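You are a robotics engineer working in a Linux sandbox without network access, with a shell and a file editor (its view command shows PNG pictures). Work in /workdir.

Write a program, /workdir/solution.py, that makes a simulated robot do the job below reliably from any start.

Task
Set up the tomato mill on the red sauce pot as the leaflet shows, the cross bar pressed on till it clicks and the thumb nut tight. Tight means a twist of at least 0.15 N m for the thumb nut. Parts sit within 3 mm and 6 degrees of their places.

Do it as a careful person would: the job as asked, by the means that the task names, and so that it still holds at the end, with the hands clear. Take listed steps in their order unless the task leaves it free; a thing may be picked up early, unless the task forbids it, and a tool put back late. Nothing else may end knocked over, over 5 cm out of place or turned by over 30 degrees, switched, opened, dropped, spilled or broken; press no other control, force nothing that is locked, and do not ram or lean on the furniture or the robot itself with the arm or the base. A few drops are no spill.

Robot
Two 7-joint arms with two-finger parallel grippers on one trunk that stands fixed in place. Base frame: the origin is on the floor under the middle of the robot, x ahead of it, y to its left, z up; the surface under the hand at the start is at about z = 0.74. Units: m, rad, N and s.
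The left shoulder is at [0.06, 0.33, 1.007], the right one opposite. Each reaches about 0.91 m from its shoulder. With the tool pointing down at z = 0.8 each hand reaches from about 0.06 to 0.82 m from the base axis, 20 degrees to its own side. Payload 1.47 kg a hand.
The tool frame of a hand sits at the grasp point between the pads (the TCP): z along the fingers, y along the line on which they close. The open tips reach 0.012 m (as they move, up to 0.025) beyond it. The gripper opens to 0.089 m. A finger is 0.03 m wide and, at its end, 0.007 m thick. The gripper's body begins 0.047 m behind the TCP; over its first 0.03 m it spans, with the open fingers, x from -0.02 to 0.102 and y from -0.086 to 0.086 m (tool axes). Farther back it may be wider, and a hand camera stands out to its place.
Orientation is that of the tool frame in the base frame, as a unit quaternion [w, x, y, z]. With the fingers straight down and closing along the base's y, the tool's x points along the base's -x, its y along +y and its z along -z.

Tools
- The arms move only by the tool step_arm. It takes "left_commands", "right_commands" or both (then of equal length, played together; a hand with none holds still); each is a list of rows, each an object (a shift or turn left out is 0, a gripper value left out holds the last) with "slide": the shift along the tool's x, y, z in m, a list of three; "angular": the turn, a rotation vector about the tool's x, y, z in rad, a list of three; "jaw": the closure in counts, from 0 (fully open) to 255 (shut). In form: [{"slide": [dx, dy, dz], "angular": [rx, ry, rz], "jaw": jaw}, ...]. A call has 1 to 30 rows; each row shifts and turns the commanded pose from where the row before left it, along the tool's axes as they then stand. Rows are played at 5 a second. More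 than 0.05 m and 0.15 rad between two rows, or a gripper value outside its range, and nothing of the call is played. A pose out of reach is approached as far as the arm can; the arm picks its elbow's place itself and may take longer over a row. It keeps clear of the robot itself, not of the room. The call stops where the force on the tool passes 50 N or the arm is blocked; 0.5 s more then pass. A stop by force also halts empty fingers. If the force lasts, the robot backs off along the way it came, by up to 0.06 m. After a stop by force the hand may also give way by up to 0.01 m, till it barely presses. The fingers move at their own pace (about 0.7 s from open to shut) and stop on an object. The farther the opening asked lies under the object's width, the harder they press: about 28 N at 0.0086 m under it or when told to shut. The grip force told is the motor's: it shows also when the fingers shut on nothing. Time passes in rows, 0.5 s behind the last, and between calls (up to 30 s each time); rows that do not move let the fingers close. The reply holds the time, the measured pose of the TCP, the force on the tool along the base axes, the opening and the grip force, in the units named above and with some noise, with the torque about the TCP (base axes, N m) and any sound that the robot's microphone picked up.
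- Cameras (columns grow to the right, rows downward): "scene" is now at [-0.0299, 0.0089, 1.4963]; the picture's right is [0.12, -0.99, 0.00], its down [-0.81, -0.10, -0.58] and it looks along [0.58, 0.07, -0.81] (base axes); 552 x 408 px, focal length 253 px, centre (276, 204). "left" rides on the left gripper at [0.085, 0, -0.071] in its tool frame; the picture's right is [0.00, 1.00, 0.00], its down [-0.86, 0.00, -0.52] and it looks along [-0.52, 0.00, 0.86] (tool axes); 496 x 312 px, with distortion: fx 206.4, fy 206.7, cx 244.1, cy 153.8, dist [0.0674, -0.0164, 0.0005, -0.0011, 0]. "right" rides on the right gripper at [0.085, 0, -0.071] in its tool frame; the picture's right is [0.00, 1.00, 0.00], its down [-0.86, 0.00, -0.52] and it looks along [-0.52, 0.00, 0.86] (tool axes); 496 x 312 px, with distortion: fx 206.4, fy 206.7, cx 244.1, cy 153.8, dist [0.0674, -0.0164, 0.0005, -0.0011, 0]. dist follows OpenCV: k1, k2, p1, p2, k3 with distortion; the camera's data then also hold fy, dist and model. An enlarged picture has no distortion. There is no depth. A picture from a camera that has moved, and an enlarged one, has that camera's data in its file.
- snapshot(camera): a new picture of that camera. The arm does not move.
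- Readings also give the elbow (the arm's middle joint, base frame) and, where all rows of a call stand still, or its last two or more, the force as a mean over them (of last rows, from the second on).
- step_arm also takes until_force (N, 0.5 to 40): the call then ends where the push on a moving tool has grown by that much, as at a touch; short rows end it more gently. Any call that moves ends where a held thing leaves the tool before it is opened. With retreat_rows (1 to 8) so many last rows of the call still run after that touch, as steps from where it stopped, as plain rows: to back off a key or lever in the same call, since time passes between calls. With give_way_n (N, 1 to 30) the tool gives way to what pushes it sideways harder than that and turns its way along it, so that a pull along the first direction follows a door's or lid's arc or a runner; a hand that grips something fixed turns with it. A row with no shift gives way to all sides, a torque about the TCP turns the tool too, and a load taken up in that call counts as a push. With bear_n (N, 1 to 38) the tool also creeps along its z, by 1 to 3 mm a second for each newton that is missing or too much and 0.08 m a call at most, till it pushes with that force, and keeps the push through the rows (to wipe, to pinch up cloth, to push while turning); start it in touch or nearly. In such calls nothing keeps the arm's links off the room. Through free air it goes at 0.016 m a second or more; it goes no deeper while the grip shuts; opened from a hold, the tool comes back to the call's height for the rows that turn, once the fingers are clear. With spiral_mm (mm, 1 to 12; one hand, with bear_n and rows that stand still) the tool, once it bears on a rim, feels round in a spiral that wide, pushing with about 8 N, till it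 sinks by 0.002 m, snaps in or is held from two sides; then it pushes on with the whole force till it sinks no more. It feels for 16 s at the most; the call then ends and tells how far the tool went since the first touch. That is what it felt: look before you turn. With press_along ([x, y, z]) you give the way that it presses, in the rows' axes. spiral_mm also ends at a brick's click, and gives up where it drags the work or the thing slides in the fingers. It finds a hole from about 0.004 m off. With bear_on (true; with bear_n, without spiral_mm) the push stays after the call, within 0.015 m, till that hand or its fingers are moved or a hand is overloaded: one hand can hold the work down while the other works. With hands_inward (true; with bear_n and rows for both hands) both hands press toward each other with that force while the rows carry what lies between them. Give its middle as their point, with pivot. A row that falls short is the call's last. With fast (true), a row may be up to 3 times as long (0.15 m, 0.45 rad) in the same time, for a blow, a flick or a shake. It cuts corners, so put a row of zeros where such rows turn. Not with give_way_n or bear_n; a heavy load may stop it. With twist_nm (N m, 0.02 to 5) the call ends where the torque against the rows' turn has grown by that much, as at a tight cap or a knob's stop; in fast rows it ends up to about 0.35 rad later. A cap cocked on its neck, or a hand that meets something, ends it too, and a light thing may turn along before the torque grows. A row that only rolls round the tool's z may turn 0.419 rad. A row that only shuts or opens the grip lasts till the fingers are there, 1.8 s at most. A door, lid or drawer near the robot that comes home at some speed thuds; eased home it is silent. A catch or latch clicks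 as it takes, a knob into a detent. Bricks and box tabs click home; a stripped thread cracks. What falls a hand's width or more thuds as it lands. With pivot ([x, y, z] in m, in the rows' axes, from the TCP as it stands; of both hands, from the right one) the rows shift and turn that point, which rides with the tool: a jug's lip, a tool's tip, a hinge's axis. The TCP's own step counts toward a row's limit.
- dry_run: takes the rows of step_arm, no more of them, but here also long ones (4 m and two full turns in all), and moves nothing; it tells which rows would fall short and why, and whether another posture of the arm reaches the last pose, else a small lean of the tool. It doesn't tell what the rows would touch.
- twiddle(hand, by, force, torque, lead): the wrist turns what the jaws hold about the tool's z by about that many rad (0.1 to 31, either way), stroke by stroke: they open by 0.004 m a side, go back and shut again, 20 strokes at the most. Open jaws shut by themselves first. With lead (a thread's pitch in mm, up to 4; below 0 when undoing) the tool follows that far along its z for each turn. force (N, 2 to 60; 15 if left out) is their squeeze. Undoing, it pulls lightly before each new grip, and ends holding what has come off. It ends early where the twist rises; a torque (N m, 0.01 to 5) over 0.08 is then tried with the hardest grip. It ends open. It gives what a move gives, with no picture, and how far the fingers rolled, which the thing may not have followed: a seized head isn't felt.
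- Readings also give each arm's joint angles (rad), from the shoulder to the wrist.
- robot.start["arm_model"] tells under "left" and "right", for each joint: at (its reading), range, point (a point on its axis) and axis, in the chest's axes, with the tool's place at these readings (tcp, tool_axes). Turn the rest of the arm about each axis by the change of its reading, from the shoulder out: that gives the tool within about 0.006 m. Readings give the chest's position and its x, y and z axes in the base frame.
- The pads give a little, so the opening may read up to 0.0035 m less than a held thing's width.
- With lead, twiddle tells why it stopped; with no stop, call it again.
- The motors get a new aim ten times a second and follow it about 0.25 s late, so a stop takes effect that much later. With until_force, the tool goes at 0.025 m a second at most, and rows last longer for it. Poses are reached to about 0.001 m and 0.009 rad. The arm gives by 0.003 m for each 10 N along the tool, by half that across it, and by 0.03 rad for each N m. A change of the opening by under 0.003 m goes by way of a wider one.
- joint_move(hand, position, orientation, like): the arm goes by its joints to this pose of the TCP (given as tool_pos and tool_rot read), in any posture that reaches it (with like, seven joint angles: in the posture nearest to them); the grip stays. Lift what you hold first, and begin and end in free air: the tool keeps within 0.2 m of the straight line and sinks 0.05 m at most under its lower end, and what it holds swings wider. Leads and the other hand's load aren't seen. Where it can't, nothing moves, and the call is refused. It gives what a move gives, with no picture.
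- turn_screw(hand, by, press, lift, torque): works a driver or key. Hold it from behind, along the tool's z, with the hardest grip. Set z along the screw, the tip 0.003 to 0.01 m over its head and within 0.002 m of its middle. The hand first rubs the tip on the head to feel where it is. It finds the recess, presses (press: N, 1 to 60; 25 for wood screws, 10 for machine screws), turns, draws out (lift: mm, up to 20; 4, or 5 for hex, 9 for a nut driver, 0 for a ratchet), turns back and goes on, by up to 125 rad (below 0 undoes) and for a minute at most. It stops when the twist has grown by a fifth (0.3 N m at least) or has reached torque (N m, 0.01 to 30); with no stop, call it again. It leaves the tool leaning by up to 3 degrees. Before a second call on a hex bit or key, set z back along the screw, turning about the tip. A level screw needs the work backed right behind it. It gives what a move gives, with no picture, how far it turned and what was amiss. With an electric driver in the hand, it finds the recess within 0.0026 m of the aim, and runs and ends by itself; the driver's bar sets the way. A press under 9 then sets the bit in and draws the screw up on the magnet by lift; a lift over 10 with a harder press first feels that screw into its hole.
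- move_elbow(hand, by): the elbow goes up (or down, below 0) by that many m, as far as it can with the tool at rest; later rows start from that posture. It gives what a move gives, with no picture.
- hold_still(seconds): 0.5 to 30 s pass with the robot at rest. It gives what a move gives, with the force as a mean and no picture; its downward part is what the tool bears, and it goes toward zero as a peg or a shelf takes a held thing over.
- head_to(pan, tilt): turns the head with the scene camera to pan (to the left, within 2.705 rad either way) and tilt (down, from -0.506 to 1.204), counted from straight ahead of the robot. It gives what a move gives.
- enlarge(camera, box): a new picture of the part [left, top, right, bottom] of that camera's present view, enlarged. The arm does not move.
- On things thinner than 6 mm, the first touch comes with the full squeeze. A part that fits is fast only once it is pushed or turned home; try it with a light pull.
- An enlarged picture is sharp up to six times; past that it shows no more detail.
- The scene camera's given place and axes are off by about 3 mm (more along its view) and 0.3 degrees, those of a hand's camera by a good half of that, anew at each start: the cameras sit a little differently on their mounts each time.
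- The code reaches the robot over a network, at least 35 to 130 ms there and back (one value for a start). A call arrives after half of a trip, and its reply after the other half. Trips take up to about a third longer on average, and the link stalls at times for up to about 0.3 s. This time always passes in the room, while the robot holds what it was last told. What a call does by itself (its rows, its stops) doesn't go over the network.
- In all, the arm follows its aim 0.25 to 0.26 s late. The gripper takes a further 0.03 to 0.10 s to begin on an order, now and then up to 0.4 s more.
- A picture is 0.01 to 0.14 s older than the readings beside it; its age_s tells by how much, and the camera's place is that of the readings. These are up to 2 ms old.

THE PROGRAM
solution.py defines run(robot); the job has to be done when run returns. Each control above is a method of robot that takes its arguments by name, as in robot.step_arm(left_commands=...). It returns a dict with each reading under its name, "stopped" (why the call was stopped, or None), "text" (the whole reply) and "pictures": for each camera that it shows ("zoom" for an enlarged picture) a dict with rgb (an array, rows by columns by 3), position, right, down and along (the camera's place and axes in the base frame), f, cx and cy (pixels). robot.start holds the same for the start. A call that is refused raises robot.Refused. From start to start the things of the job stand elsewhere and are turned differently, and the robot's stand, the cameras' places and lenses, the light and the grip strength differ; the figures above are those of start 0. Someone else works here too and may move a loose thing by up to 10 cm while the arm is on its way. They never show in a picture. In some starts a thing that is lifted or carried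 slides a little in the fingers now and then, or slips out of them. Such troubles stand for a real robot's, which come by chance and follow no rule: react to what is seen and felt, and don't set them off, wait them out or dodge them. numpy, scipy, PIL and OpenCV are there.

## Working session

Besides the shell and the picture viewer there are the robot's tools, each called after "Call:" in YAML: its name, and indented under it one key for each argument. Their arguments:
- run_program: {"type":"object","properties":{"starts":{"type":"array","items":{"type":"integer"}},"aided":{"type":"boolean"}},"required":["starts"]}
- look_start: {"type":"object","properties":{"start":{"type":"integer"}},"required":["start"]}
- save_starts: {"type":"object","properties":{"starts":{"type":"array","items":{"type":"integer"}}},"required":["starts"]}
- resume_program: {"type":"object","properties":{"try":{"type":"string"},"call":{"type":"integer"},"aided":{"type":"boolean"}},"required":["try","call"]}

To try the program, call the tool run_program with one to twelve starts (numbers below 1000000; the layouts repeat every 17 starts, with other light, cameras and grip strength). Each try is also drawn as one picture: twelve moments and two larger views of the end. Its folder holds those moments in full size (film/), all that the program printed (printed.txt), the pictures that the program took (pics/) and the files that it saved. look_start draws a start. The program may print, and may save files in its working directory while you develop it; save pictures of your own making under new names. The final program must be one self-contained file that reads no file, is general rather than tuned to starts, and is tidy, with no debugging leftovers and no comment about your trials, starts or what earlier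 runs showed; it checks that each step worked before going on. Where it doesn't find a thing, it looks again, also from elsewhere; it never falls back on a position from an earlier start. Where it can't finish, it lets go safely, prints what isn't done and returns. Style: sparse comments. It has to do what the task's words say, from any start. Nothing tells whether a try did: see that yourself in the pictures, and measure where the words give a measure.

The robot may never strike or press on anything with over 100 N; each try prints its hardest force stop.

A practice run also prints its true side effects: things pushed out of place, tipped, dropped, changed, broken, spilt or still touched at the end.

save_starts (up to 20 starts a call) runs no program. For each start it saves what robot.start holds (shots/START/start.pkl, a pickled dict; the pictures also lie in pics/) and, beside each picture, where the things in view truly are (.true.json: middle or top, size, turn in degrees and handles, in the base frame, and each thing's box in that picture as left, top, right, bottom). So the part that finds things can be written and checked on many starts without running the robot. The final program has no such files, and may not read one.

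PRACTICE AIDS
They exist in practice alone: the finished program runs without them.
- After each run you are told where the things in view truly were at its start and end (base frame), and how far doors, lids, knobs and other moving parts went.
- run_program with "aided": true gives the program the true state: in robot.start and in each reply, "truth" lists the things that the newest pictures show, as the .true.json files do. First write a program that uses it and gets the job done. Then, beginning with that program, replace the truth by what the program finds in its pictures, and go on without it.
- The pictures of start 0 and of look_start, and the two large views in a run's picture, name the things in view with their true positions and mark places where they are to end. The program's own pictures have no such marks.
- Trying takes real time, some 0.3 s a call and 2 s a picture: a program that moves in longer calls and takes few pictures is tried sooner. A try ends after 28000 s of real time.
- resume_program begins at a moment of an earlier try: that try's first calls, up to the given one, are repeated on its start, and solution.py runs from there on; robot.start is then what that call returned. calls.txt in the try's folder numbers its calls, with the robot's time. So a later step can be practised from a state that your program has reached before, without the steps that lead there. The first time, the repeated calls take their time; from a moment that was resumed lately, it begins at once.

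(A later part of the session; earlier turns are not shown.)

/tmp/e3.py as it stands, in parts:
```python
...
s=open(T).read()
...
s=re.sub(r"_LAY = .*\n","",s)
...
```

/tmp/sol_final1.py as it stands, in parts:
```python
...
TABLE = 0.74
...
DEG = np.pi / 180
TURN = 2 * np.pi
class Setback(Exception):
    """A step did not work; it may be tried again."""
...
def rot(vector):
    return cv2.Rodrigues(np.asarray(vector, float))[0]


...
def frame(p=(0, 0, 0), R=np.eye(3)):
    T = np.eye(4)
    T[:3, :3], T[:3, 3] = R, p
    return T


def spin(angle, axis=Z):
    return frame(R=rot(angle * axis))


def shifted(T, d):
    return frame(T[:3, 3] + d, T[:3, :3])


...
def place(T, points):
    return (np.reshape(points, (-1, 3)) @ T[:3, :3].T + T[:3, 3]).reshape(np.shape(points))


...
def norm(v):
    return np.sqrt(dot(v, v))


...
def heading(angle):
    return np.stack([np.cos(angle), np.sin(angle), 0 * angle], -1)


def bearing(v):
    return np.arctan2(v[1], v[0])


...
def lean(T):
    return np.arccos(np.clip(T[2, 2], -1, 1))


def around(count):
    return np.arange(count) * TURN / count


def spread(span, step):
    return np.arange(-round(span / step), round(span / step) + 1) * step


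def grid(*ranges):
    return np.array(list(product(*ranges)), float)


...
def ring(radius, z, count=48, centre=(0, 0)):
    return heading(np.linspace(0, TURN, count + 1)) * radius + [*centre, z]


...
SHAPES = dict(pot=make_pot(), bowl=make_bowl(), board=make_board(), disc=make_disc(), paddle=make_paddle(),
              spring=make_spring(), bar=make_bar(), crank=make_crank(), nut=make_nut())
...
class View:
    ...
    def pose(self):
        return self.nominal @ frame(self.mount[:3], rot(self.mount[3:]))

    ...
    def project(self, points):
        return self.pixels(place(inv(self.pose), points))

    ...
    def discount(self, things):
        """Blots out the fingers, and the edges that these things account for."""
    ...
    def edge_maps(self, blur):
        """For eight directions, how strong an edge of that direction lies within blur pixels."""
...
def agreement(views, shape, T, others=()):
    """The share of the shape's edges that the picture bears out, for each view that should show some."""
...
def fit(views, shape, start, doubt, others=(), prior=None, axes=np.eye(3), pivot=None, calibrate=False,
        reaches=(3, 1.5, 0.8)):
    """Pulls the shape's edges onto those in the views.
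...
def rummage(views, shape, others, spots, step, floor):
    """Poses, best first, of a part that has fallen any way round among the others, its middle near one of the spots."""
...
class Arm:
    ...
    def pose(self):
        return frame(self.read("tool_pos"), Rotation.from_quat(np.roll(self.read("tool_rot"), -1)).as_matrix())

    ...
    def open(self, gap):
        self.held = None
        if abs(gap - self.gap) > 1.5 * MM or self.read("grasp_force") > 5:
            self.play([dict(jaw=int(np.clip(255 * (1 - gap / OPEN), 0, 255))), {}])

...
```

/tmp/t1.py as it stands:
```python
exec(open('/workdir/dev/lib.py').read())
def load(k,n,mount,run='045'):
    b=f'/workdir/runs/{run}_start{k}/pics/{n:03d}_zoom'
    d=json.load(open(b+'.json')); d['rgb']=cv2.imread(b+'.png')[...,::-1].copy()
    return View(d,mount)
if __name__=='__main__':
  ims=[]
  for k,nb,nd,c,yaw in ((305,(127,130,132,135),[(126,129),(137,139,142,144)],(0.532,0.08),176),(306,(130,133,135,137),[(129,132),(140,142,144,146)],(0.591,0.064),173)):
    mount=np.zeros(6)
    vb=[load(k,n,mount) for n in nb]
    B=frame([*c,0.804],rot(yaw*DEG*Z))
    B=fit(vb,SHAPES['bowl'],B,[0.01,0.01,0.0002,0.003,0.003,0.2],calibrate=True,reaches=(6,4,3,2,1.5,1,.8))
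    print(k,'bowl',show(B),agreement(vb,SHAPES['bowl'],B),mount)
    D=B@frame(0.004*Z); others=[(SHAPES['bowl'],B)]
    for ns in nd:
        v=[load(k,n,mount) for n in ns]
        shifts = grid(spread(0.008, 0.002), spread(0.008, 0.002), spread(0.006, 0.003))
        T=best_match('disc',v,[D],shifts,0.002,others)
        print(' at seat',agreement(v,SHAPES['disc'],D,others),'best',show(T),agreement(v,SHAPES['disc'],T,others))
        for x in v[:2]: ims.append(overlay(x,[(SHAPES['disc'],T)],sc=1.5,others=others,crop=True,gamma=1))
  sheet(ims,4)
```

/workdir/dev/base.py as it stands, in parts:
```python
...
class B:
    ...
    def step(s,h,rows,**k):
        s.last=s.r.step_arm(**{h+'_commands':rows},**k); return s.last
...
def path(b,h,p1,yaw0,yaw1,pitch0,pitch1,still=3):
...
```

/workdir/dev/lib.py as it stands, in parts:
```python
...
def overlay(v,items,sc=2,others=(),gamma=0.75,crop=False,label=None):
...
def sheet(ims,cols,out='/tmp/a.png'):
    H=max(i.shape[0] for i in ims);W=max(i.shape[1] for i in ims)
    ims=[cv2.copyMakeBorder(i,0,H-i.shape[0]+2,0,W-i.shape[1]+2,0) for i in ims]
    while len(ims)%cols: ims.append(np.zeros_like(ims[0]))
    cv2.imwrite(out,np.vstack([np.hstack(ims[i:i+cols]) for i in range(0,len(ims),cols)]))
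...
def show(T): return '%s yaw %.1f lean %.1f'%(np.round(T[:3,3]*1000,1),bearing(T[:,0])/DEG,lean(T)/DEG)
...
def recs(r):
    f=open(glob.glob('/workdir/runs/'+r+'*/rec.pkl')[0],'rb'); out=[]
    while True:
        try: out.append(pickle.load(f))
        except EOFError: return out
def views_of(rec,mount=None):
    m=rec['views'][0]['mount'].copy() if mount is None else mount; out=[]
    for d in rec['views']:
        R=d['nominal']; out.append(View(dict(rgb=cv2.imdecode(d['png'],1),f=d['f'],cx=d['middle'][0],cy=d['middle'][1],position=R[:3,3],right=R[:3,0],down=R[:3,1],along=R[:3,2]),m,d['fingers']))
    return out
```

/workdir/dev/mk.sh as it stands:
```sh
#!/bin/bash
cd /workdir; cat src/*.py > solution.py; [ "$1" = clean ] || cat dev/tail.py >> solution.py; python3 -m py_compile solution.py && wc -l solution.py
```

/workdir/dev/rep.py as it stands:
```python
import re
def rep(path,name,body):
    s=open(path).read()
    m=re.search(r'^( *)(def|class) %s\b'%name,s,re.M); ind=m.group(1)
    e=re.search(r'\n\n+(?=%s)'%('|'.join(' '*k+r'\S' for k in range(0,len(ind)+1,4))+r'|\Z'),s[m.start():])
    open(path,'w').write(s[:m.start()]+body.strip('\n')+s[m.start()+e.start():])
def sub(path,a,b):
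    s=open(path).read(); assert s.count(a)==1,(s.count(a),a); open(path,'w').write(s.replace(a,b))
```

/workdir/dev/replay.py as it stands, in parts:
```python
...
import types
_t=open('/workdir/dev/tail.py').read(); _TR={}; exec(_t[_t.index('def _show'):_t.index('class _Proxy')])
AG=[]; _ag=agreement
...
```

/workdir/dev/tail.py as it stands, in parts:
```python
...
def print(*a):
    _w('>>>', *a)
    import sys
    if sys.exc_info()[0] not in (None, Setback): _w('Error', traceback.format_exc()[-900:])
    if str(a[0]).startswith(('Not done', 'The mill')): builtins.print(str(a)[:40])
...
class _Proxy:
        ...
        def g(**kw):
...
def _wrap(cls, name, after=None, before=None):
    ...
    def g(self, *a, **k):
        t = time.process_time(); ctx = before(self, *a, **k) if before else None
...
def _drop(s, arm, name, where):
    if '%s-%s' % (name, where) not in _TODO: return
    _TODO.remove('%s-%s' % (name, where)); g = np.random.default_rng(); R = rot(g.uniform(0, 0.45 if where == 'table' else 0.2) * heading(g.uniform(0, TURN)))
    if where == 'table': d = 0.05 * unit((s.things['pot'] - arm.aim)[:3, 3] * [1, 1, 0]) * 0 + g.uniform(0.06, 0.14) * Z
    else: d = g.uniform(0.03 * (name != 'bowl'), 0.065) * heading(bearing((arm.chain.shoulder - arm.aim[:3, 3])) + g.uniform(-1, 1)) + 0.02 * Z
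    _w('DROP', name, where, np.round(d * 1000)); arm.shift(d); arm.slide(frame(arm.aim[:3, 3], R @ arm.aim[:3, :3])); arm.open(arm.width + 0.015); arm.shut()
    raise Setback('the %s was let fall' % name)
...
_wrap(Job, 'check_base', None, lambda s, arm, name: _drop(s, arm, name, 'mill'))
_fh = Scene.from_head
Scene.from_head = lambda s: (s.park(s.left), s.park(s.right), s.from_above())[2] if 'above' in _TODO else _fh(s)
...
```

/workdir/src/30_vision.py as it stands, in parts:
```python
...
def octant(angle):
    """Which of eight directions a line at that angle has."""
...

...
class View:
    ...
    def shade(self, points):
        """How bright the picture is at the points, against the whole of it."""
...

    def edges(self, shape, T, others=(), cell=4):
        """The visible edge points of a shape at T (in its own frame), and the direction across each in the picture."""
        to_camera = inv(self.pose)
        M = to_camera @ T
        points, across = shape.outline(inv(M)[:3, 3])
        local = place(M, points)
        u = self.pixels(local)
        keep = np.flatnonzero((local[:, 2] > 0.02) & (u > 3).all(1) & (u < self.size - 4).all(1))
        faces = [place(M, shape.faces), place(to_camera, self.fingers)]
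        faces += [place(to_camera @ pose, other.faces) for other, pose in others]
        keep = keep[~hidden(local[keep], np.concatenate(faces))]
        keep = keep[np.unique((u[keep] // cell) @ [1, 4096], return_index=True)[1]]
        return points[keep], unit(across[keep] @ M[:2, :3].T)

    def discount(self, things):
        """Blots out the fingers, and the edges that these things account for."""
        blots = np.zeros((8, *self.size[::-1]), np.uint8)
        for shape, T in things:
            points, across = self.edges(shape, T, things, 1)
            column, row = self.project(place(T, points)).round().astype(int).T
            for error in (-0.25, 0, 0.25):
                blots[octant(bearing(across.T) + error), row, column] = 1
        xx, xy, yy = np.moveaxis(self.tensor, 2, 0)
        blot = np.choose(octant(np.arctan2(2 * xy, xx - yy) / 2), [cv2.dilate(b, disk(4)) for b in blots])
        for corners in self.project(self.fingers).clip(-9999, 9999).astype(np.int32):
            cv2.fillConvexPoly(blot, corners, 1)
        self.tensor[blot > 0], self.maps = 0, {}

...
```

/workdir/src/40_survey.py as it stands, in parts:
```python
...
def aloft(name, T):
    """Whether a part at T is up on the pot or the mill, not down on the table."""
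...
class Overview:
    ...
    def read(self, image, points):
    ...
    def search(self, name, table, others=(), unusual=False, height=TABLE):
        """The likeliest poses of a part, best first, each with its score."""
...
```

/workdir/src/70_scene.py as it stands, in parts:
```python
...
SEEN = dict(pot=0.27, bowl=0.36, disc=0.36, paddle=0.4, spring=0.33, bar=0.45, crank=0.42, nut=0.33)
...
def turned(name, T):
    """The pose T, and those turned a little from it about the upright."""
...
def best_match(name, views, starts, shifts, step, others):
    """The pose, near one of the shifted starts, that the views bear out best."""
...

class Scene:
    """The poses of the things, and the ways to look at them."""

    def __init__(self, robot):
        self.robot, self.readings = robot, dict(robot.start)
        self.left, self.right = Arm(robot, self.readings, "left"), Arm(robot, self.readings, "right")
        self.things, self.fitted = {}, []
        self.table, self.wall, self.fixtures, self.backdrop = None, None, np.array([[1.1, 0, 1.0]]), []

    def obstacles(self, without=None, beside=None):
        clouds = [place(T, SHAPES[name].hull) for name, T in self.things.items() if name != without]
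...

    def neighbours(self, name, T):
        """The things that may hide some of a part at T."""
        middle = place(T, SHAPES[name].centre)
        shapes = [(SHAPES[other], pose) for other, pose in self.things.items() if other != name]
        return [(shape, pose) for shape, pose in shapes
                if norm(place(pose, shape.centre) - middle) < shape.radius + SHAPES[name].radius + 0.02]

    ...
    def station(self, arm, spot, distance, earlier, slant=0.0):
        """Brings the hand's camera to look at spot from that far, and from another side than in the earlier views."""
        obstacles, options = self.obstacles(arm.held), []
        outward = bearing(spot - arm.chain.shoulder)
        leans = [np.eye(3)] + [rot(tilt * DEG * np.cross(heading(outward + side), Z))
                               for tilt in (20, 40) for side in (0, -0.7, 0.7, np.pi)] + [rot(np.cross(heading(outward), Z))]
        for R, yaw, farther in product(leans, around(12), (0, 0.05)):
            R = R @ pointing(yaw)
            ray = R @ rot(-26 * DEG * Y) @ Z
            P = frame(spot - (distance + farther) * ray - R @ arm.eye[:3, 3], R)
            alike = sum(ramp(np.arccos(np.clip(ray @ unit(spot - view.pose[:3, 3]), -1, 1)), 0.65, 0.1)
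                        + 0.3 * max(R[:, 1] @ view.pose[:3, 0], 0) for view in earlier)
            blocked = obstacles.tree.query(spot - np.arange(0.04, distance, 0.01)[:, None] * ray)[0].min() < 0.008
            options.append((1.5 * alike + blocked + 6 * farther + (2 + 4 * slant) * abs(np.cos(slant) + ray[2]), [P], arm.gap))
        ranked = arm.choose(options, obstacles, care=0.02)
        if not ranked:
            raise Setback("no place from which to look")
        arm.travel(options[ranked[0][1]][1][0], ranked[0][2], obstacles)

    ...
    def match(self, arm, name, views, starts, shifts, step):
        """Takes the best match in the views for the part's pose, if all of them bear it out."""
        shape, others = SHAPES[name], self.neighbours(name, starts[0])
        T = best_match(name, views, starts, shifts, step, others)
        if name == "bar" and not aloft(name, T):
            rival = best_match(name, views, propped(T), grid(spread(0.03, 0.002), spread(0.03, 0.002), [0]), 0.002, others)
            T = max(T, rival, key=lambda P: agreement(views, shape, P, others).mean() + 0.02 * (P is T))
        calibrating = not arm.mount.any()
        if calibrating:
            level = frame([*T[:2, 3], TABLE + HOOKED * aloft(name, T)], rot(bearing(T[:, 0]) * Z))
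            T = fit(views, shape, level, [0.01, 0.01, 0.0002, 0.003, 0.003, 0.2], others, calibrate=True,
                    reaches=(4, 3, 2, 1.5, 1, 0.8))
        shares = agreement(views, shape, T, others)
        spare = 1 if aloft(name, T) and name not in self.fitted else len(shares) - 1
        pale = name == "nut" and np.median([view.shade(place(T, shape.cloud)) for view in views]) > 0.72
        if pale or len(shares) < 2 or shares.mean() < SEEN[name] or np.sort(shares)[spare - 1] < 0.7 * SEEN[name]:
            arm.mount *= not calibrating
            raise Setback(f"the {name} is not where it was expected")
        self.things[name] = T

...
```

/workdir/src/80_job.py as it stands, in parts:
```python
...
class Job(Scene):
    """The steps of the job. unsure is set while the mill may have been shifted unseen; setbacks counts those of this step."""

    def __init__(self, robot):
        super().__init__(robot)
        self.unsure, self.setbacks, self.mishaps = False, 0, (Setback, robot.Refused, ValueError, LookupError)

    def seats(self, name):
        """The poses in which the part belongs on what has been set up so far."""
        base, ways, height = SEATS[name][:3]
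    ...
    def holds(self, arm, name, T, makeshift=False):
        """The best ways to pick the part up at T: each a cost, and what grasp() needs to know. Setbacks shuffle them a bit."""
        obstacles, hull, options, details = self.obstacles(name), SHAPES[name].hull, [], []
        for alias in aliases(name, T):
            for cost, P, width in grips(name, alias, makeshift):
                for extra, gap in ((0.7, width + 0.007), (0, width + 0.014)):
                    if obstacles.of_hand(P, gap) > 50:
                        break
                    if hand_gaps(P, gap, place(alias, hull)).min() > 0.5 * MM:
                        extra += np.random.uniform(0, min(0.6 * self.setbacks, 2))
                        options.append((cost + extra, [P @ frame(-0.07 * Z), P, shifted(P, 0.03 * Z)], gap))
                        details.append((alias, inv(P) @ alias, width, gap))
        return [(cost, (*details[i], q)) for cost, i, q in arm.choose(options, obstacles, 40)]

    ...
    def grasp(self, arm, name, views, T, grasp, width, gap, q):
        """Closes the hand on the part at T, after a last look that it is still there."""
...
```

```bash
cd /workdir; export OMP_NUM_THREADS=1 OPENBLAS_NUM_THREADS=1; rm -f /tmp/a.png; cat > /tmp/t2.py <<'EOF'
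exec(open('/tmp/t1.py').read().split("if __name__")[0])
ims=[]
for k,cal,nb,nd,c,yaw in ((305,(83,85,89,91),(127,130),(126,129),(0.532,0.08),176),(306,(85,87,91,93),(130,133),(129,132),(0.591,0.064),173)):
    mount=np.zeros(6)
    vb=[load(k,n,mount) for n in cal]
    B=frame([*c,0.804],rot(yaw*DEG*Z))
    B=best_match('bowl',vb,turned('bowl',B),grid(spread(0.008, 0.002), spread(0.008, 0.002), [0]),0.003,[])
    B=frame([*B[:2,3],0.804],rot(bearing(B[:,0])*Z))
    B=fit(vb,SHAPES['bowl'],B,[0.01,0.01,0.0002,0.003,0.003,0.2],calibrate=True,reaches=(4,3,2,1.5,1,.8))
    print(k,'bowl',show(B),agreement(vb,SHAPES['bowl'],B),mount)
    D=B@frame(0.004*Z); others=[(SHAPES['bowl'],B)]
    v=[load(k,n,mount) for n in nd]
    shifts = grid(spread(0.008, 0.002), spread(0.008, 0.002), spread(0.006, 0.003))
    for a in around(12):
        T=best_match('disc',v,[D@spin(a)],shifts,0.002,others)
        print(' at seat',agreement(v,SHAPES['disc'],D,others),'best',show(T),agreement(v,SHAPES['disc'],T,others))
    for x in v[:2]: ims.append(overlay(x,[(SHAPES['disc'],T)],sc=1.5,others=others,crop=True,gamma=1))
    v=[load(k,n,mount) for n in nb]
    T=best_match('bowl',v,turned('bowl',B),shifts,0.002,[(SHAPES['disc'],T)]); print(show(T),agreement(v,SHAPES['bowl'],T))
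sheet(ims,4)
EOF
python3 /tmp/t2.py
```

```text
305 bowl [532.3  79.1 804.2] yaw 176.1 lean 0.1 [0.8657 0.7396 0.7681 0.7262] [-0.0008 -0.0003  0.0033  0.0001 -0.0021  0.0002]
 at seat [0.4355 0.6005] best [532.1  79.7 808.2] yaw 174.6 lean 0.3 [0.5372 0.7778]
 at seat [0.4355 0.6005] best [532.9  78.6 812.7] yaw -150.1 lean 2.5 [0.7578 0.4959]
 at seat [0.4355 0.6005] best [532.1  79.7 808.2] yaw -126.0 lean 0.2 [0.5361 0.7711]
 at seat [0.4355 0.6005] best [532.1  79.7 808.2] yaw -95.9 lean 0.2 [0.5354 0.7759]
 at seat [0.4355 0.6005] best [532.9  78.7 812.7] yaw -62.5 lean 2.7 [0.7475 0.5021]
 at seat [0.4355 0.6005] best [532.1  79.7 808.2] yaw -35.5 lean 0.3 [0.5386 0.7775]
 at seat [0.4355 0.6005] best [532.1  79.7 808.2] yaw -5.9 lean 0.2 [0.5367 0.7724]
 at seat [0.4355 0.6005] best [532.1  79.7 808.2] yaw 24.2 lean 0.2 [0.5398 0.7756]
 at seat [0.4355 0.6005] best [532.1  79.7 808.2] yaw 54.1 lean 0.2 [0.5361 0.7742]
 at seat [0.4355 0.6005] best [532.1  79.7 808.2] yaw 84.0 lean 0.2 [0.5377 0.7774]
 at seat [0.4355 0.6005] best [532.1  79.7 808.2] yaw 114.1 lean 0.2 [0.5349 0.7752]
 at seat [0.4355 0.6005] best [532.1  79.7 808.2] yaw 144.2 lean 0.2 [0.5357 0.7756]
[531.8  78.5 804.6] yaw 176.1 lean 0.1 [0.6899 0.6097]
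306 bowl [592.   64.4 804.2] yaw 173.3 lean 0.1 [0.8547 0.74   0.7629 0.7466] [ 0.0001 -0.0007 -0.0005  0.0011  0.0007  0.0022]
 at seat [0.361  0.4713] best [590.9  63.7 808. ] yaw 170.9 lean 0.1 [0.2492 0.8246]
 at seat [0.361  0.4713] best [590.9  63.7 808. ] yaw -159.1 lean 0.1 [0.2472 0.8274]
 at seat [0.361  0.4713] best [590.9  63.7 808. ] yaw -125.7 lean 0.1 [0.2416 0.8227]
 at seat [0.361  0.4713] best [590.8  63.7 808. ] yaw -99.2 lean 0.2 [0.2523 0.8257]
 at seat [0.361  0.4713] best [590.8  63.7 808. ] yaw -68.4 lean 0.2 [0.2477 0.8173]
 at seat [0.361  0.4713] best [590.9  63.7 808.1] yaw -37.7 lean 0.1 [0.2557 0.8225]
 at seat [0.361  0.4713] best [590.8  63.7 808.1] yaw -8.4 lean 0.2 [0.2455 0.8231]
 at seat [0.361  0.4713] best [590.8  63.7 808. ] yaw 21.3 lean 0.2 [0.2482 0.8216]
 at seat [0.361  0.4713] best [590.9  63.7 808. ] yaw 54.7 lean 0.1 [0.2478 0.8278]
 at seat [0.361  0.4713] best [590.8  63.7 808. ] yaw 81.6 lean 0.2 [0.2496 0.8204]
 at seat [0.361  0.4713] best [590.8  63.7 808. ] yaw 111.4 lean 0.2 [0.2607 0.8187]
 at seat [0.361  0.4713] best [590.8  63.7 808. ] yaw 144.7 lean 0.2 [0.2395 0.8266]
[591.8  64.7 804.1] yaw 173.3 lean 0.1 [0.7328 0.7049]
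```

```bash
cd /workdir; export OMP_NUM_THREADS=1 OPENBLAS_NUM_THREADS=1; cat > /tmp/t3.py <<'EOF'
exec(open('/workdir/dev/lib.py').read())
import collections
runs=[os.path.basename(p) for p in sorted(glob.glob('/workdir/runs/04[0134]_start*'))]
res=collections.defaultdict(list)
for r in runs[int(sys.argv[1])::2]:
    try: R=recs(r)
    except Exception: continue
    for i,rec in enumerate(R):
        if rec['kind']!='match': continue
        n,T=rec['name'],rec['T']
        if n=='pot' or not aloft(n,T) or n in rec['fitted'] or rec['nstarts']==4: continue
        v=views_of(rec); others=[(SHAPES[o],P) for o,P in rec['things'].items() if o!=n and norm((P-T)[:2,3])<0.15]
        a=agreement(v,SHAPES[n],T,others)
        for x in v: x.discount(others)
        b=agreement(v,SHAPES[n],T,others)
        res[n].append((a.mean(),a.min(),b.mean(),b.min()))
pickle.dump(dict(res),open('/tmp/t3_%s.pkl'%sys.argv[1],'wb'))
EOF
python3 /tmp/t3.py 0 & python3 /tmp/t3.py 1; wait; python3 - <<'EOF'
import pickle,numpy as np
np.set_printoptions(precision=2,suppress=True)
a,b=[pickle.load(open('/tmp/t3_%d.pkl'%i,'rb')) for i in (0,1)]
for n in a:
    x=np.array(a[n]+b[n]); print(n,len(x),'plain mean',np.percentile(x[:,0],[0,10,50]),'min',np.percentile(x[:,1],[0,10,50]),'| discounted mean',np.percentile(x[:,2],[0,10,50]),'min',np.percentile(x[:,3],[0,10,50]))
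EOF
```

```text
bowl 36 plain mean [0.74 0.8  0.83] min [0.7  0.74 0.79] | discounted mean [0.67 0.74 0.76] min [0.6  0.64 0.69]
disc 36 plain mean [0.56 0.6  0.64] min [0.39 0.43 0.55] | discounted mean [0.28 0.29 0.34] min [0.17 0.2  0.24]
paddle 36 plain mean [0.65 0.69 0.72] min [0.58 0.64 0.7 ] | discounted mean [0.47 0.53 0.58] min [0.42 0.45 0.53]
spring 36 plain mean [0.61 0.62 0.67] min [0.52 0.58 0.64] | discounted mean [0.58 0.59 0.64] min [0.47 0.56 0.61]
bar 34 plain mean [0.58 0.66 0.71] min [0.48 0.57 0.64] | discounted mean [0.52 0.54 0.63] min [0.4  0.47 0.53]
crank 34 plain mean [0.59 0.67 0.73] min [0.48 0.61 0.72] | discounted mean [0.47 0.62 0.69] min [0.27 0.55 0.67]
nut 34 plain mean [0.42 0.5  0.55] min [0.39 0.46 0.53] | discounted mean [0.42 0.49 0.54] min [0.39 0.44 0.52]
```

```bash
cd /workdir; export OMP_NUM_THREADS=1 OPENBLAS_NUM_THREADS=1; cat > /tmp/t4.py <<'EOF'
exec(open('/workdir/dev/lib.py').read())
import collections
runs=[os.path.basename(p) for p in sorted(glob.glob('/workdir/runs/04[0134]_start*'))]
res=collections.defaultdict(list)
def speckle(view,T):
    pts=np.vstack([ring(r,0.003,24) for r in (0.02,0.03,0.04)])
    pts=place(T,pts); d=norm(T[:3,3]-view.pose[:3,3])
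    blur=int(np.clip(0.004*view.f/d+.5,2,12))
    column,row=view.project(pts).clip(0,view.size-1).astype(int).T
    m=view.edge_maps(blur)[:,row,column]/255
    return np.median(m.min(0)),np.median(m.mean(0)),m.mean()
shifts = grid(spread(0.008, 0.002), spread(0.008, 0.002), spread(0.006, 0.003))
for r in runs[int(sys.argv[1])::2]:
    try: R=recs(r)
    except Exception: continue
    for i,rec in enumerate(R):
        if rec['kind']!='match': continue
        n,T=rec['name'],rec['T']
        if n=='disc':
            v=views_of(rec); res['disc aloft' if aloft(n,T) else 'disc table'].append(np.r_[agreement(v,SHAPES[n],T).mean(),np.mean([speckle(x,T) for x in v],0)])
        if n=='bowl' and aloft(n,T) and 'disc' not in rec['fitted'] and not ('disc' in rec['things'] and aloft('disc',rec['things']['disc'])):
            v=views_of(rec); others=[(SHAPES['bowl'],T)]
            D=best_match('disc',v,[T@frame(0.004*Z)],shifts,0.002,others)
            res['empty'].append(np.r_[agreement(v,SHAPES['disc'],D,others).mean(),np.mean([speckle(x,D) for x in v],0)])
pickle.dump(dict(res),open('/tmp/t3_%s.pkl'%sys.argv[1],'wb'))
EOF
python3 /tmp/t4.py 0 & python3 /tmp/t4.py 1; wait; python3 - <<'EOF'
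import pickle,numpy as np
np.set_printoptions(precision=2,suppress=True)
a,b=[pickle.load(open('/tmp/t3_%d.pkl'%i,'rb')) for i in (0,1)]
for n in a:
    x=np.array(a[n]+b[n]); print(n,len(x)); print(np.percentile(x,[0,10,50,90,100],axis=0).T)
EOF
```

```text
empty 72
[[0.22 0.28 0.45 0.55 0.67]
 [0.   0.   0.01 0.02 0.04]
 [0.12 0.15 0.19 0.23 0.27]
 [0.16 0.18 0.21 0.24 0.26]]
disc table 42
[[0.09 0.77 0.83 0.87 0.89]
 [0.12 0.93 0.95 0.96 0.97]
 [0.33 0.95 0.96 0.98 0.98]
 [0.49 0.95 0.96 0.98 0.98]]
disc aloft 39
[[0.56 0.6  0.64 0.7  0.73]
 [0.92 0.93 0.95 0.97 0.98]
 [0.94 0.95 0.97 0.98 0.99]
 [0.92 0.94 0.95 0.98 0.98]]
```

```bash
cd /workdir; cp -r src /tmp/src_bak5; grep -n -A3 'def ring' src/20_shapes.py; python3 - <<'EOF'
exec(open('dev/rep.py').read())
sub('src/30_vision.py','''    def edges(self, shape, T, others=(), cell=4):''','''    def speckle(self, points, reach):
        """How strongly (0 to 1) edges of every direction gather within reach of the points."""
        blur = int(np.clip(reach * self.f / norm(points[0] - self.pose[:3, 3]) + 0.5, 2, 12))
        column, row = self.project(points).clip(0, self.size - 1).astype(int).T
        return self.edge_maps(blur)[:, row, column].min(0).mean() / 255

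    def edges(self, shape, T, others=(), cell=4):''')
sub('src/30_vision.py','''        """Blots out the fingers, and the edges that these things account for."""
        blots = np.zeros((8, *self.size[::-1]), np.uint8)
        for shape, T in things:
            points, across = self.edges(shape, T, things, 1)
            column, row = self.project(place(T, points)).round().astype(int).T
            for error in (-0.25, 0, 0.25):
                blots[octant(bearing(across.T) + error), row, column] = 1
''','''        """Blots out the fingers, and the edges that these things account for, except the ledge that the disc's rim follows."""
        blots = np.zeros((8, *self.size[::-1]), np.uint8)
        for shape, T in things:
            points, across = self.edges(shape, T, things, 1)
            blotted = (points[:, 2] > 0.015) | (shape is not SHAPES["bowl"])
            column, row = self.project(place(T, points[blotted])).round().astype(int).T
            for error in (-0.25, 0, 0.25):
                blots[octant(bearing(across[blotted].T) + error), row, column] = 1
''')
sub('src/70_scene.py','''        pale = name == "nut" and np.median([view.shade(place(T, shape.cloud)) for view in views]) > 0.72
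        if pale or len(shares) < 2 or shares.mean() < SEEN[name] or np.sort(shares)[spare - 1] < 0.7 * SEEN[name]:
''','''        faint = len(shares) < 2 or shares.mean() < SEEN[name] or np.sort(shares)[spare - 1] < 0.7 * SEEN[name]
        if faint or not looks_right(name, views, T):
''')
sub('src/70_scene.py','''class Scene:
    """The poses of the things, and the ways to look at them."""
''','''def looks_right(name, views, T):
    """Tells the round parts from other rings: the nut is black, and the disc is full of holes."""
    if name == "nut":
        return np.median([view.shade(place(T, SHAPES[name].cloud)) for view in views]) < 0.72
    if name == "disc" and lean(T) < 1:
        return max(view.speckle(place(T, ring(0.032, 0.003, 48)), 0.004) for view in views) > 0.3
    return True


class Scene:
    """The poses of the things, and the ways to look at them. setbacks counts those of the present step."""
''')
sub('src/70_scene.py','''        self.things, self.fitted = {}, []
''','''        self.things, self.fitted, self.setbacks = {}, [], 0
''')
sub('src/70_scene.py','''    def neighbours(self, name, T):''','''    def whim(self, most):
        """A random extra cost, so that a step that has failed is not tried in just the same way."""
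        return np.random.uniform(0, most * min(0.3 * self.setbacks, 1))

    def neighbours(self, name, T):''')
sub('src/70_scene.py','''            options.append((1.5 * alike + blocked + 6 * farther + (2 + 4 * slant) * abs(np.cos(slant) + ray[2]), [P], arm.gap))
''','''            cost = 1.5 * alike + blocked + 6 * farther + (2 + 4 * slant) * abs(np.cos(slant) + ray[2])
            options.append((cost + self.whim(1), [P], arm.gap))
''')
sub('src/80_job.py','''    """The steps of the job. unsure is set while the mill may have been shifted unseen; setbacks counts those of this step."""''','''    """The steps of the job. unsure is set while the mill may have been shifted unseen."""''')
sub('src/80_job.py','''        self.unsure, self.setbacks, self.mishaps = False, 0, (Setback, robot.Refused, ValueError, LookupError)''','''        self.unsure, self.mishaps = False, (Setback, robot.Refused, ValueError, LookupError)''')
sub('src/80_job.py','''each a cost, and what grasp() needs to know. Setbacks shuffle them a bit."""''','''each a cost, and what grasp() needs to know."""''')
sub('src/80_job.py','''                        extra += np.random.uniform(0, min(0.6 * self.setbacks, 2))
                        options.append((cost + extra, [P @ frame(-0.07 * Z), P, shifted(P, 0.03 * Z)], gap))
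''','''                        options.append((cost + extra + self.whim(2), [P @ frame(-0.07 * Z), P, shifted(P, 0.03 * Z)], gap))
''')
EOF
cat dev/drops.sh; cat dev/fake.py | head -60
```

```text
12:def ring(radius, z, count=48, centre=(0, 0)):
13-    return heading(np.linspace(0, TURN, count + 1)) * radius + [*centre, z]
14-
15-
#!/bin/bash
# usage: drops.sh "{0:'spring-mill crank-table'}"
cd /workdir; dev/mk.sh; python3 - "$1" <<'P'
import sys; s=open('solution.py').read(); open('solution.py','w').write(s.replace('_DROPS = {}','_DROPS = '+sys.argv[1]))
P
exec(open('/workdir/dev/lib.py').read())
class FR:
    class Refused(Exception): pass
def fake(arm):
    def swing(goal,q):
        arm.aim=goal; arm.readings[arm.side+'_joint angles']=q; setp(goal); arm.n+=1
    def setp(goal):
        arm.readings[arm.side+'_tool_pos']=goal[:3,3]; arm.readings[arm.side+'_tool_rot']=np.roll(Rotation.from_matrix(goal[:3,:3]).as_quat(),1)
    def slide(goal,*a,**k):
        arm.aim=goal; setp(goal); arm.readings[arm.side+'_joint angles']=arm.chain.solve(goal[None],arm.read('joint angles')[2])[0][0]; return True
    arm.steer=lambda *a: None; arm.n=0; arm.swing=swing; arm.slide=slide; arm.play=lambda *a,**k: True
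def setup(k):
    s=survey_data(k); v=View(stitch([s['full']]+s['tiles'],camera_axes(s['full']),grid((0.15,0.9),(-0.68,0.55),(TABLE,TABLE+0.12)))); o=Overview(v); TR=tdict(s['truth']); c=o.leaflet(); tb=o.table()
    things,cn=pickle.load(open('/tmp/things%d.pkl'%k,'rb'))
    for n in TR:
        if n in things and TR[n]['tilt']<1: things[n]=from_truth(TR[n])
        elif n=='spring': things[n]=shifted(resting(n,rot((TR[n]['yaw']*DEG)*Z)@rot(X*TURN/4)),np.array(TR[n]['centre'])*[1,1,0])
    r=FR(); r.start=pickle.load(open('/workdir/shots/%d/start.pkl'%k,'rb')); j=Job(r); fake(j.left); fake(j.right)
    j.park(j.left); j.park(j.right)
    j.table=tb; j.wall=tb[1]-0.013; j.things=things
    j.fixtures=np.vstack([resample(resample(np.array([c[:2],c[:1:-1]]),0.01).swapaxes(0,1),0.01).reshape(-1,3),cn.reshape(-1,3)])
    j.locate=lambda *a: []
    def grasp(arm,name,views,T,G,w,gap,q): arm.swing(T@inv(G),q); arm.held,arm.grasp,arm.width=name,G,w
    j.grasp=grasp; j.put_down=lambda arm,d:(arm.shift(-d*Z),j.release(arm,.07))
    return j
```

```bash
cd /workdir; export OMP_NUM_THREADS=1 OPENBLAS_NUM_THREADS=1; cat > /tmp/t5.py <<'EOF'
exec(open('/tmp/t1.py').read().split("if __name__")[0])
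class S(Scene):
    def __init__(s): pass
for k,cal,sets,c,yaw in ((305,(83,85,89,91),[(137,139),(142,144)],(0.532,0.08),176),(306,(85,87,91,93),[(140,142),(144,146)],(0.591,0.064),173))[int(sys.argv[1]):][:1]:
    mount=np.zeros(6)
    vb=[load(k,n,mount) for n in cal]
    B=frame([*c,0.804],rot(yaw*DEG*Z))
    B=fit(vb,SHAPES['bowl'],B,[0.01,0.01,0.0002,0.003,0.003,0.2],calibrate=True,reaches=(6,4,3,2,1.5,1,.8))
    s=S(); s.things=dict(bowl=B,pot=frame([*B[:2,3],TABLE])); s.fitted=['bowl']
    others=[(SHAPES[o],T) for o,T in s.things.items()]
    print('empty',looks_right('disc',vb,B@frame(0.004*Z)),[v.speckle(place(B,ring(0.032,0.007,48)),0.004) for v in vb])
    for ns in sets:
        v=[load(k,n,mount) for n in ns]; guess=B@frame([0.003,0.002,0.006]); shape=SHAPES['disc']
        step=np.clip(shape.radius / 10, 0.003, 0.006); spots = place(guess, shape.centre) + grid(*[spread(4 * step, step)] * 3)
        r=rummage(v,shape,others,spots,step,s.floor)
        print('rummage',[show(x) for x in r[:2]])
        T=best_match('disc',v,[guess]+r[:3],np.zeros((1,3)),0.003,others)
        print(k,show(T),agreement(v,shape,T,others),looks_right('disc',v,T))
EOF
python3 /tmp/t5.py 0 & python3 /tmp/t5.py 1; wait
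```

```text
empty False [np.float64(0.044097639055622244), np.float64(0.02112845138055222), np.float64(0.017446978791516608), np.float64(0.03497398959583834)]
rummage ['[591.2  63.7 809.4] yaw -144.8 lean 0.7', '[591.2  63.7 809.4] yaw 133.4 lean 0.7']
306 [591.1  63.7 809.1] yaw 168.9 lean 0.3 [0.5688 0.7745] True
rummage ['[591.6  63.9 809.9] yaw 10.2 lean 1.2', '[591.6  64.  810. ] yaw -48.7 lean 1.4']
306 [591.7  63.9 809.8] yaw 166.3 lean 1.4 [0.5493 0.6952] True
empty False [np.float64(0.03041216486594638), np.float64(0.010484193677470988), np.float64(0.014965986394557823), np.float64(0.00432172869147659)]
rummage ['[533.   79.4 810.8] yaw -89.5 lean 1.7', '[532.8  79.6 809.8] yaw -174.7 lean 1.4']
305 [532.8  79.5 810. ] yaw -81.7 lean 1.6 [0.5777 0.754 ] True
rummage ['[532.7  79.6 808.9] yaw 144.9 lean 1.0', '[532.7  79.6 809. ] yaw 36.4 lean 1.1']
305 [532.7  79.6 809. ] yaw 178.7 lean 1.1 [0.5671 0.7471] True
```

```bash
cd /workdir; python3 - <<'EOF'
import glob,re
n=0;tot=0
for p in sorted(glob.glob('runs/0[234]*_start*/log.txt')):
    L=open(p).read().split('\n'); tot+=1
    for i,l in enumerate(L):
        if 'slipped out' in l:
            j=max(k for k in range(i) if 'GRASP' in L[k])
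            calls=[x for x in L[j:i] if x.startswith('    #')]
            last=calls[-1] if calls else ''
            m=re.search(r'p\[(.*?)\]',last)
            stage=[x.split()[2] for x in L[j:i] if ' -- ' in x]
            print(p.split('/')[1],l.split('the ')[1].split()[0],'calls',len(calls),last.split()[1] if last else '',m and m.group(1),stage, 'BASE' if any('BASE' in x for x in L[j:i]) else '')
print(tot)
EOF
```

```text
026_start50 bowl calls 3 joint_move 574.7, 345.0, 949.3 ['put_on'] 
027_start35 bar calls 2 joint_move 594.8, 49.2, 970.7 ['put_on'] 
027_start40 bar calls 1 step_arm 500.9, -275.6, 796.8 [] 
030_start37 bowl calls 1 step_arm 671.4, 413.0, 842.2 [] 
030_start37 nut calls 206 joint_move 513.7, -297.3, 845.2 ['put_on', 'insert', 'back_off', 'set_aside', 'install'] BASE
030_start43 bar calls 6 joint_move 465.4, -413.6, 1188.9 ['set_aside', 'back_off', 'set_aside', 'install'] 
031_start37 disc calls 2 joint_move 589.8, -169.9, 1009.8 ['put_on'] 
031_start37 bar calls 3 joint_move 592.8, 5.8, 1009.1 ['put_on'] 
032_start55 bowl calls 2 joint_move 530.1, 339.8, 951.0 ['put_on'] 
032_start55 disc calls 1 step_arm 441.4, -162.5, 798.6 [] 
032_start55 disc calls 2 joint_move 410.1, -109.7, 950.4 ['put_on'] 
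032_start55 crank calls 2 joint_move 509.8, -349.7, 1010.7 ['put_on'] 
032_start55 crank calls 3 joint_move 433.4, -384.7, 832.8 ['set_aside'] 
032_start56 disc calls 2 joint_move 480.5, -119.7, 1009.9 ['put_on'] 
032_start59 bowl calls 1 step_arm 528.8, 393.7, 841.8 [] 
032_start63 crank calls 2 step_arm 471.6, -220.3, 910.3 [] 
037_start210 bowl calls 1 step_arm 504.3, 244.2, 842.4 [] 
037_start210 bar calls 1 step_arm 535.6, -506.0, 798.1 [] 
037_start213 crank calls 2 joint_move 650.0, -379.5, 950.3 ['put_on'] 
037_start213 crank calls 3 joint_move 689.7, -290.9, 962.5 ['put_on'] 
038_start224 bar calls 1 step_arm 623.4, -464.8, 799.2 [] 
040_start242 bar calls 2 joint_move 410.0, -209.4, 950.5 ['set_aside'] 
040_start251 bowl calls 2 joint_move 579.3, 379.6, 948.7 ['put_on'] 
041_start254 nut calls 2 joint_move 562.1, 8.2, 1071.4 ['put_on'] 
044_start265 bar calls 2 joint_move 495.3, -51.4, 974.3 ['put_on'] 
044_start267 bowl calls 3 joint_move 559.9, 298.5, 1066.1 ['put_on'] 
044_start267 bowl calls 2 joint_move 542.6, 274.3, 910.9 ['put_on'] 
044_start269 paddle calls 2 joint_move 610.3, -120.6, 1080.2 ['put_on'] 
044_start269 crank calls 2 joint_move 592.8, 29.8, 982.4 ['put_on'] 
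044_start274 bar calls 1 step_arm 489.8, -361.1, 796.2 [] 
044_start274 crank calls 3 joint_move 579.1, 76.4, 980.6 ['put_on'] 
044_start274 crank calls 2 joint_move 579.6, -179.7, 1010.2 ['put_on'] 
044_start278 bowl calls 2 joint_move 486.0, 115.7, 958.3 ['put_on'] 
044_start278 bar calls 1 step_arm 535.3, -506.5, 798.0 [] 
044_start278 bar calls 3 joint_move 558.2, -68.2, 990.2 ['put_on'] 
044_start278 bar calls 2 joint_move 370.5, 140.5, 950.0 ['put_on'] 
044_start278 bar calls 2 joint_move 389.9, 150.5, 951.0 ['put_on'] 
102
```

```bash
cd /workdir; python3 - <<'EOF'
exec(open('dev/rep.py').read())
sub('dev/tail.py','''    else: d = g.uniform(0.03 * (name != 'bowl'), 0.065)''','''    elif where == 'seat': d, R = g.uniform(0, 0.008) * heading(g.uniform(0, TURN)), np.eye(3)
    else: d = g.uniform(0.03 * (name != 'bowl'), 0.065)''')
sub('dev/tail.py','''_fh = Scene.from_head''','''_wrap(Job, 'check_base', None, lambda s, arm, name: _drop(s, arm, name, 'seat'))
_ALARMED = set()
def _alarm(s, r, ctx, dt, arm=None, name='tight'):
    if 'alarm' in _TODO and name not in _ALARMED and not isinstance(r, Setback):
        _ALARMED.add(name); raise Setback('ALARM ' + name)
_wrap(Job, 'verify', _alarm); _wrap(Job, 'tighten', _alarm)
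_fh = Scene.from_head''')
EOF
dev/drops.sh "{305:'stop-paddle',306:'stop-paddle',312:'alarm',313:'alarm',314:'disc-seat spring-seat stop-bar',315:'disc-mill paddle-seat stop-spring',316:'disc-seat paddle-seat stop-spring',317:'disc-mill bar-seat stop-crank',318:'bowl-seat disc-seat stop-paddle',319:'bar-seat crank-seat',320:'alarm',321:'spring-seat nut-seat'}"
```

```text
2160 solution.py
```

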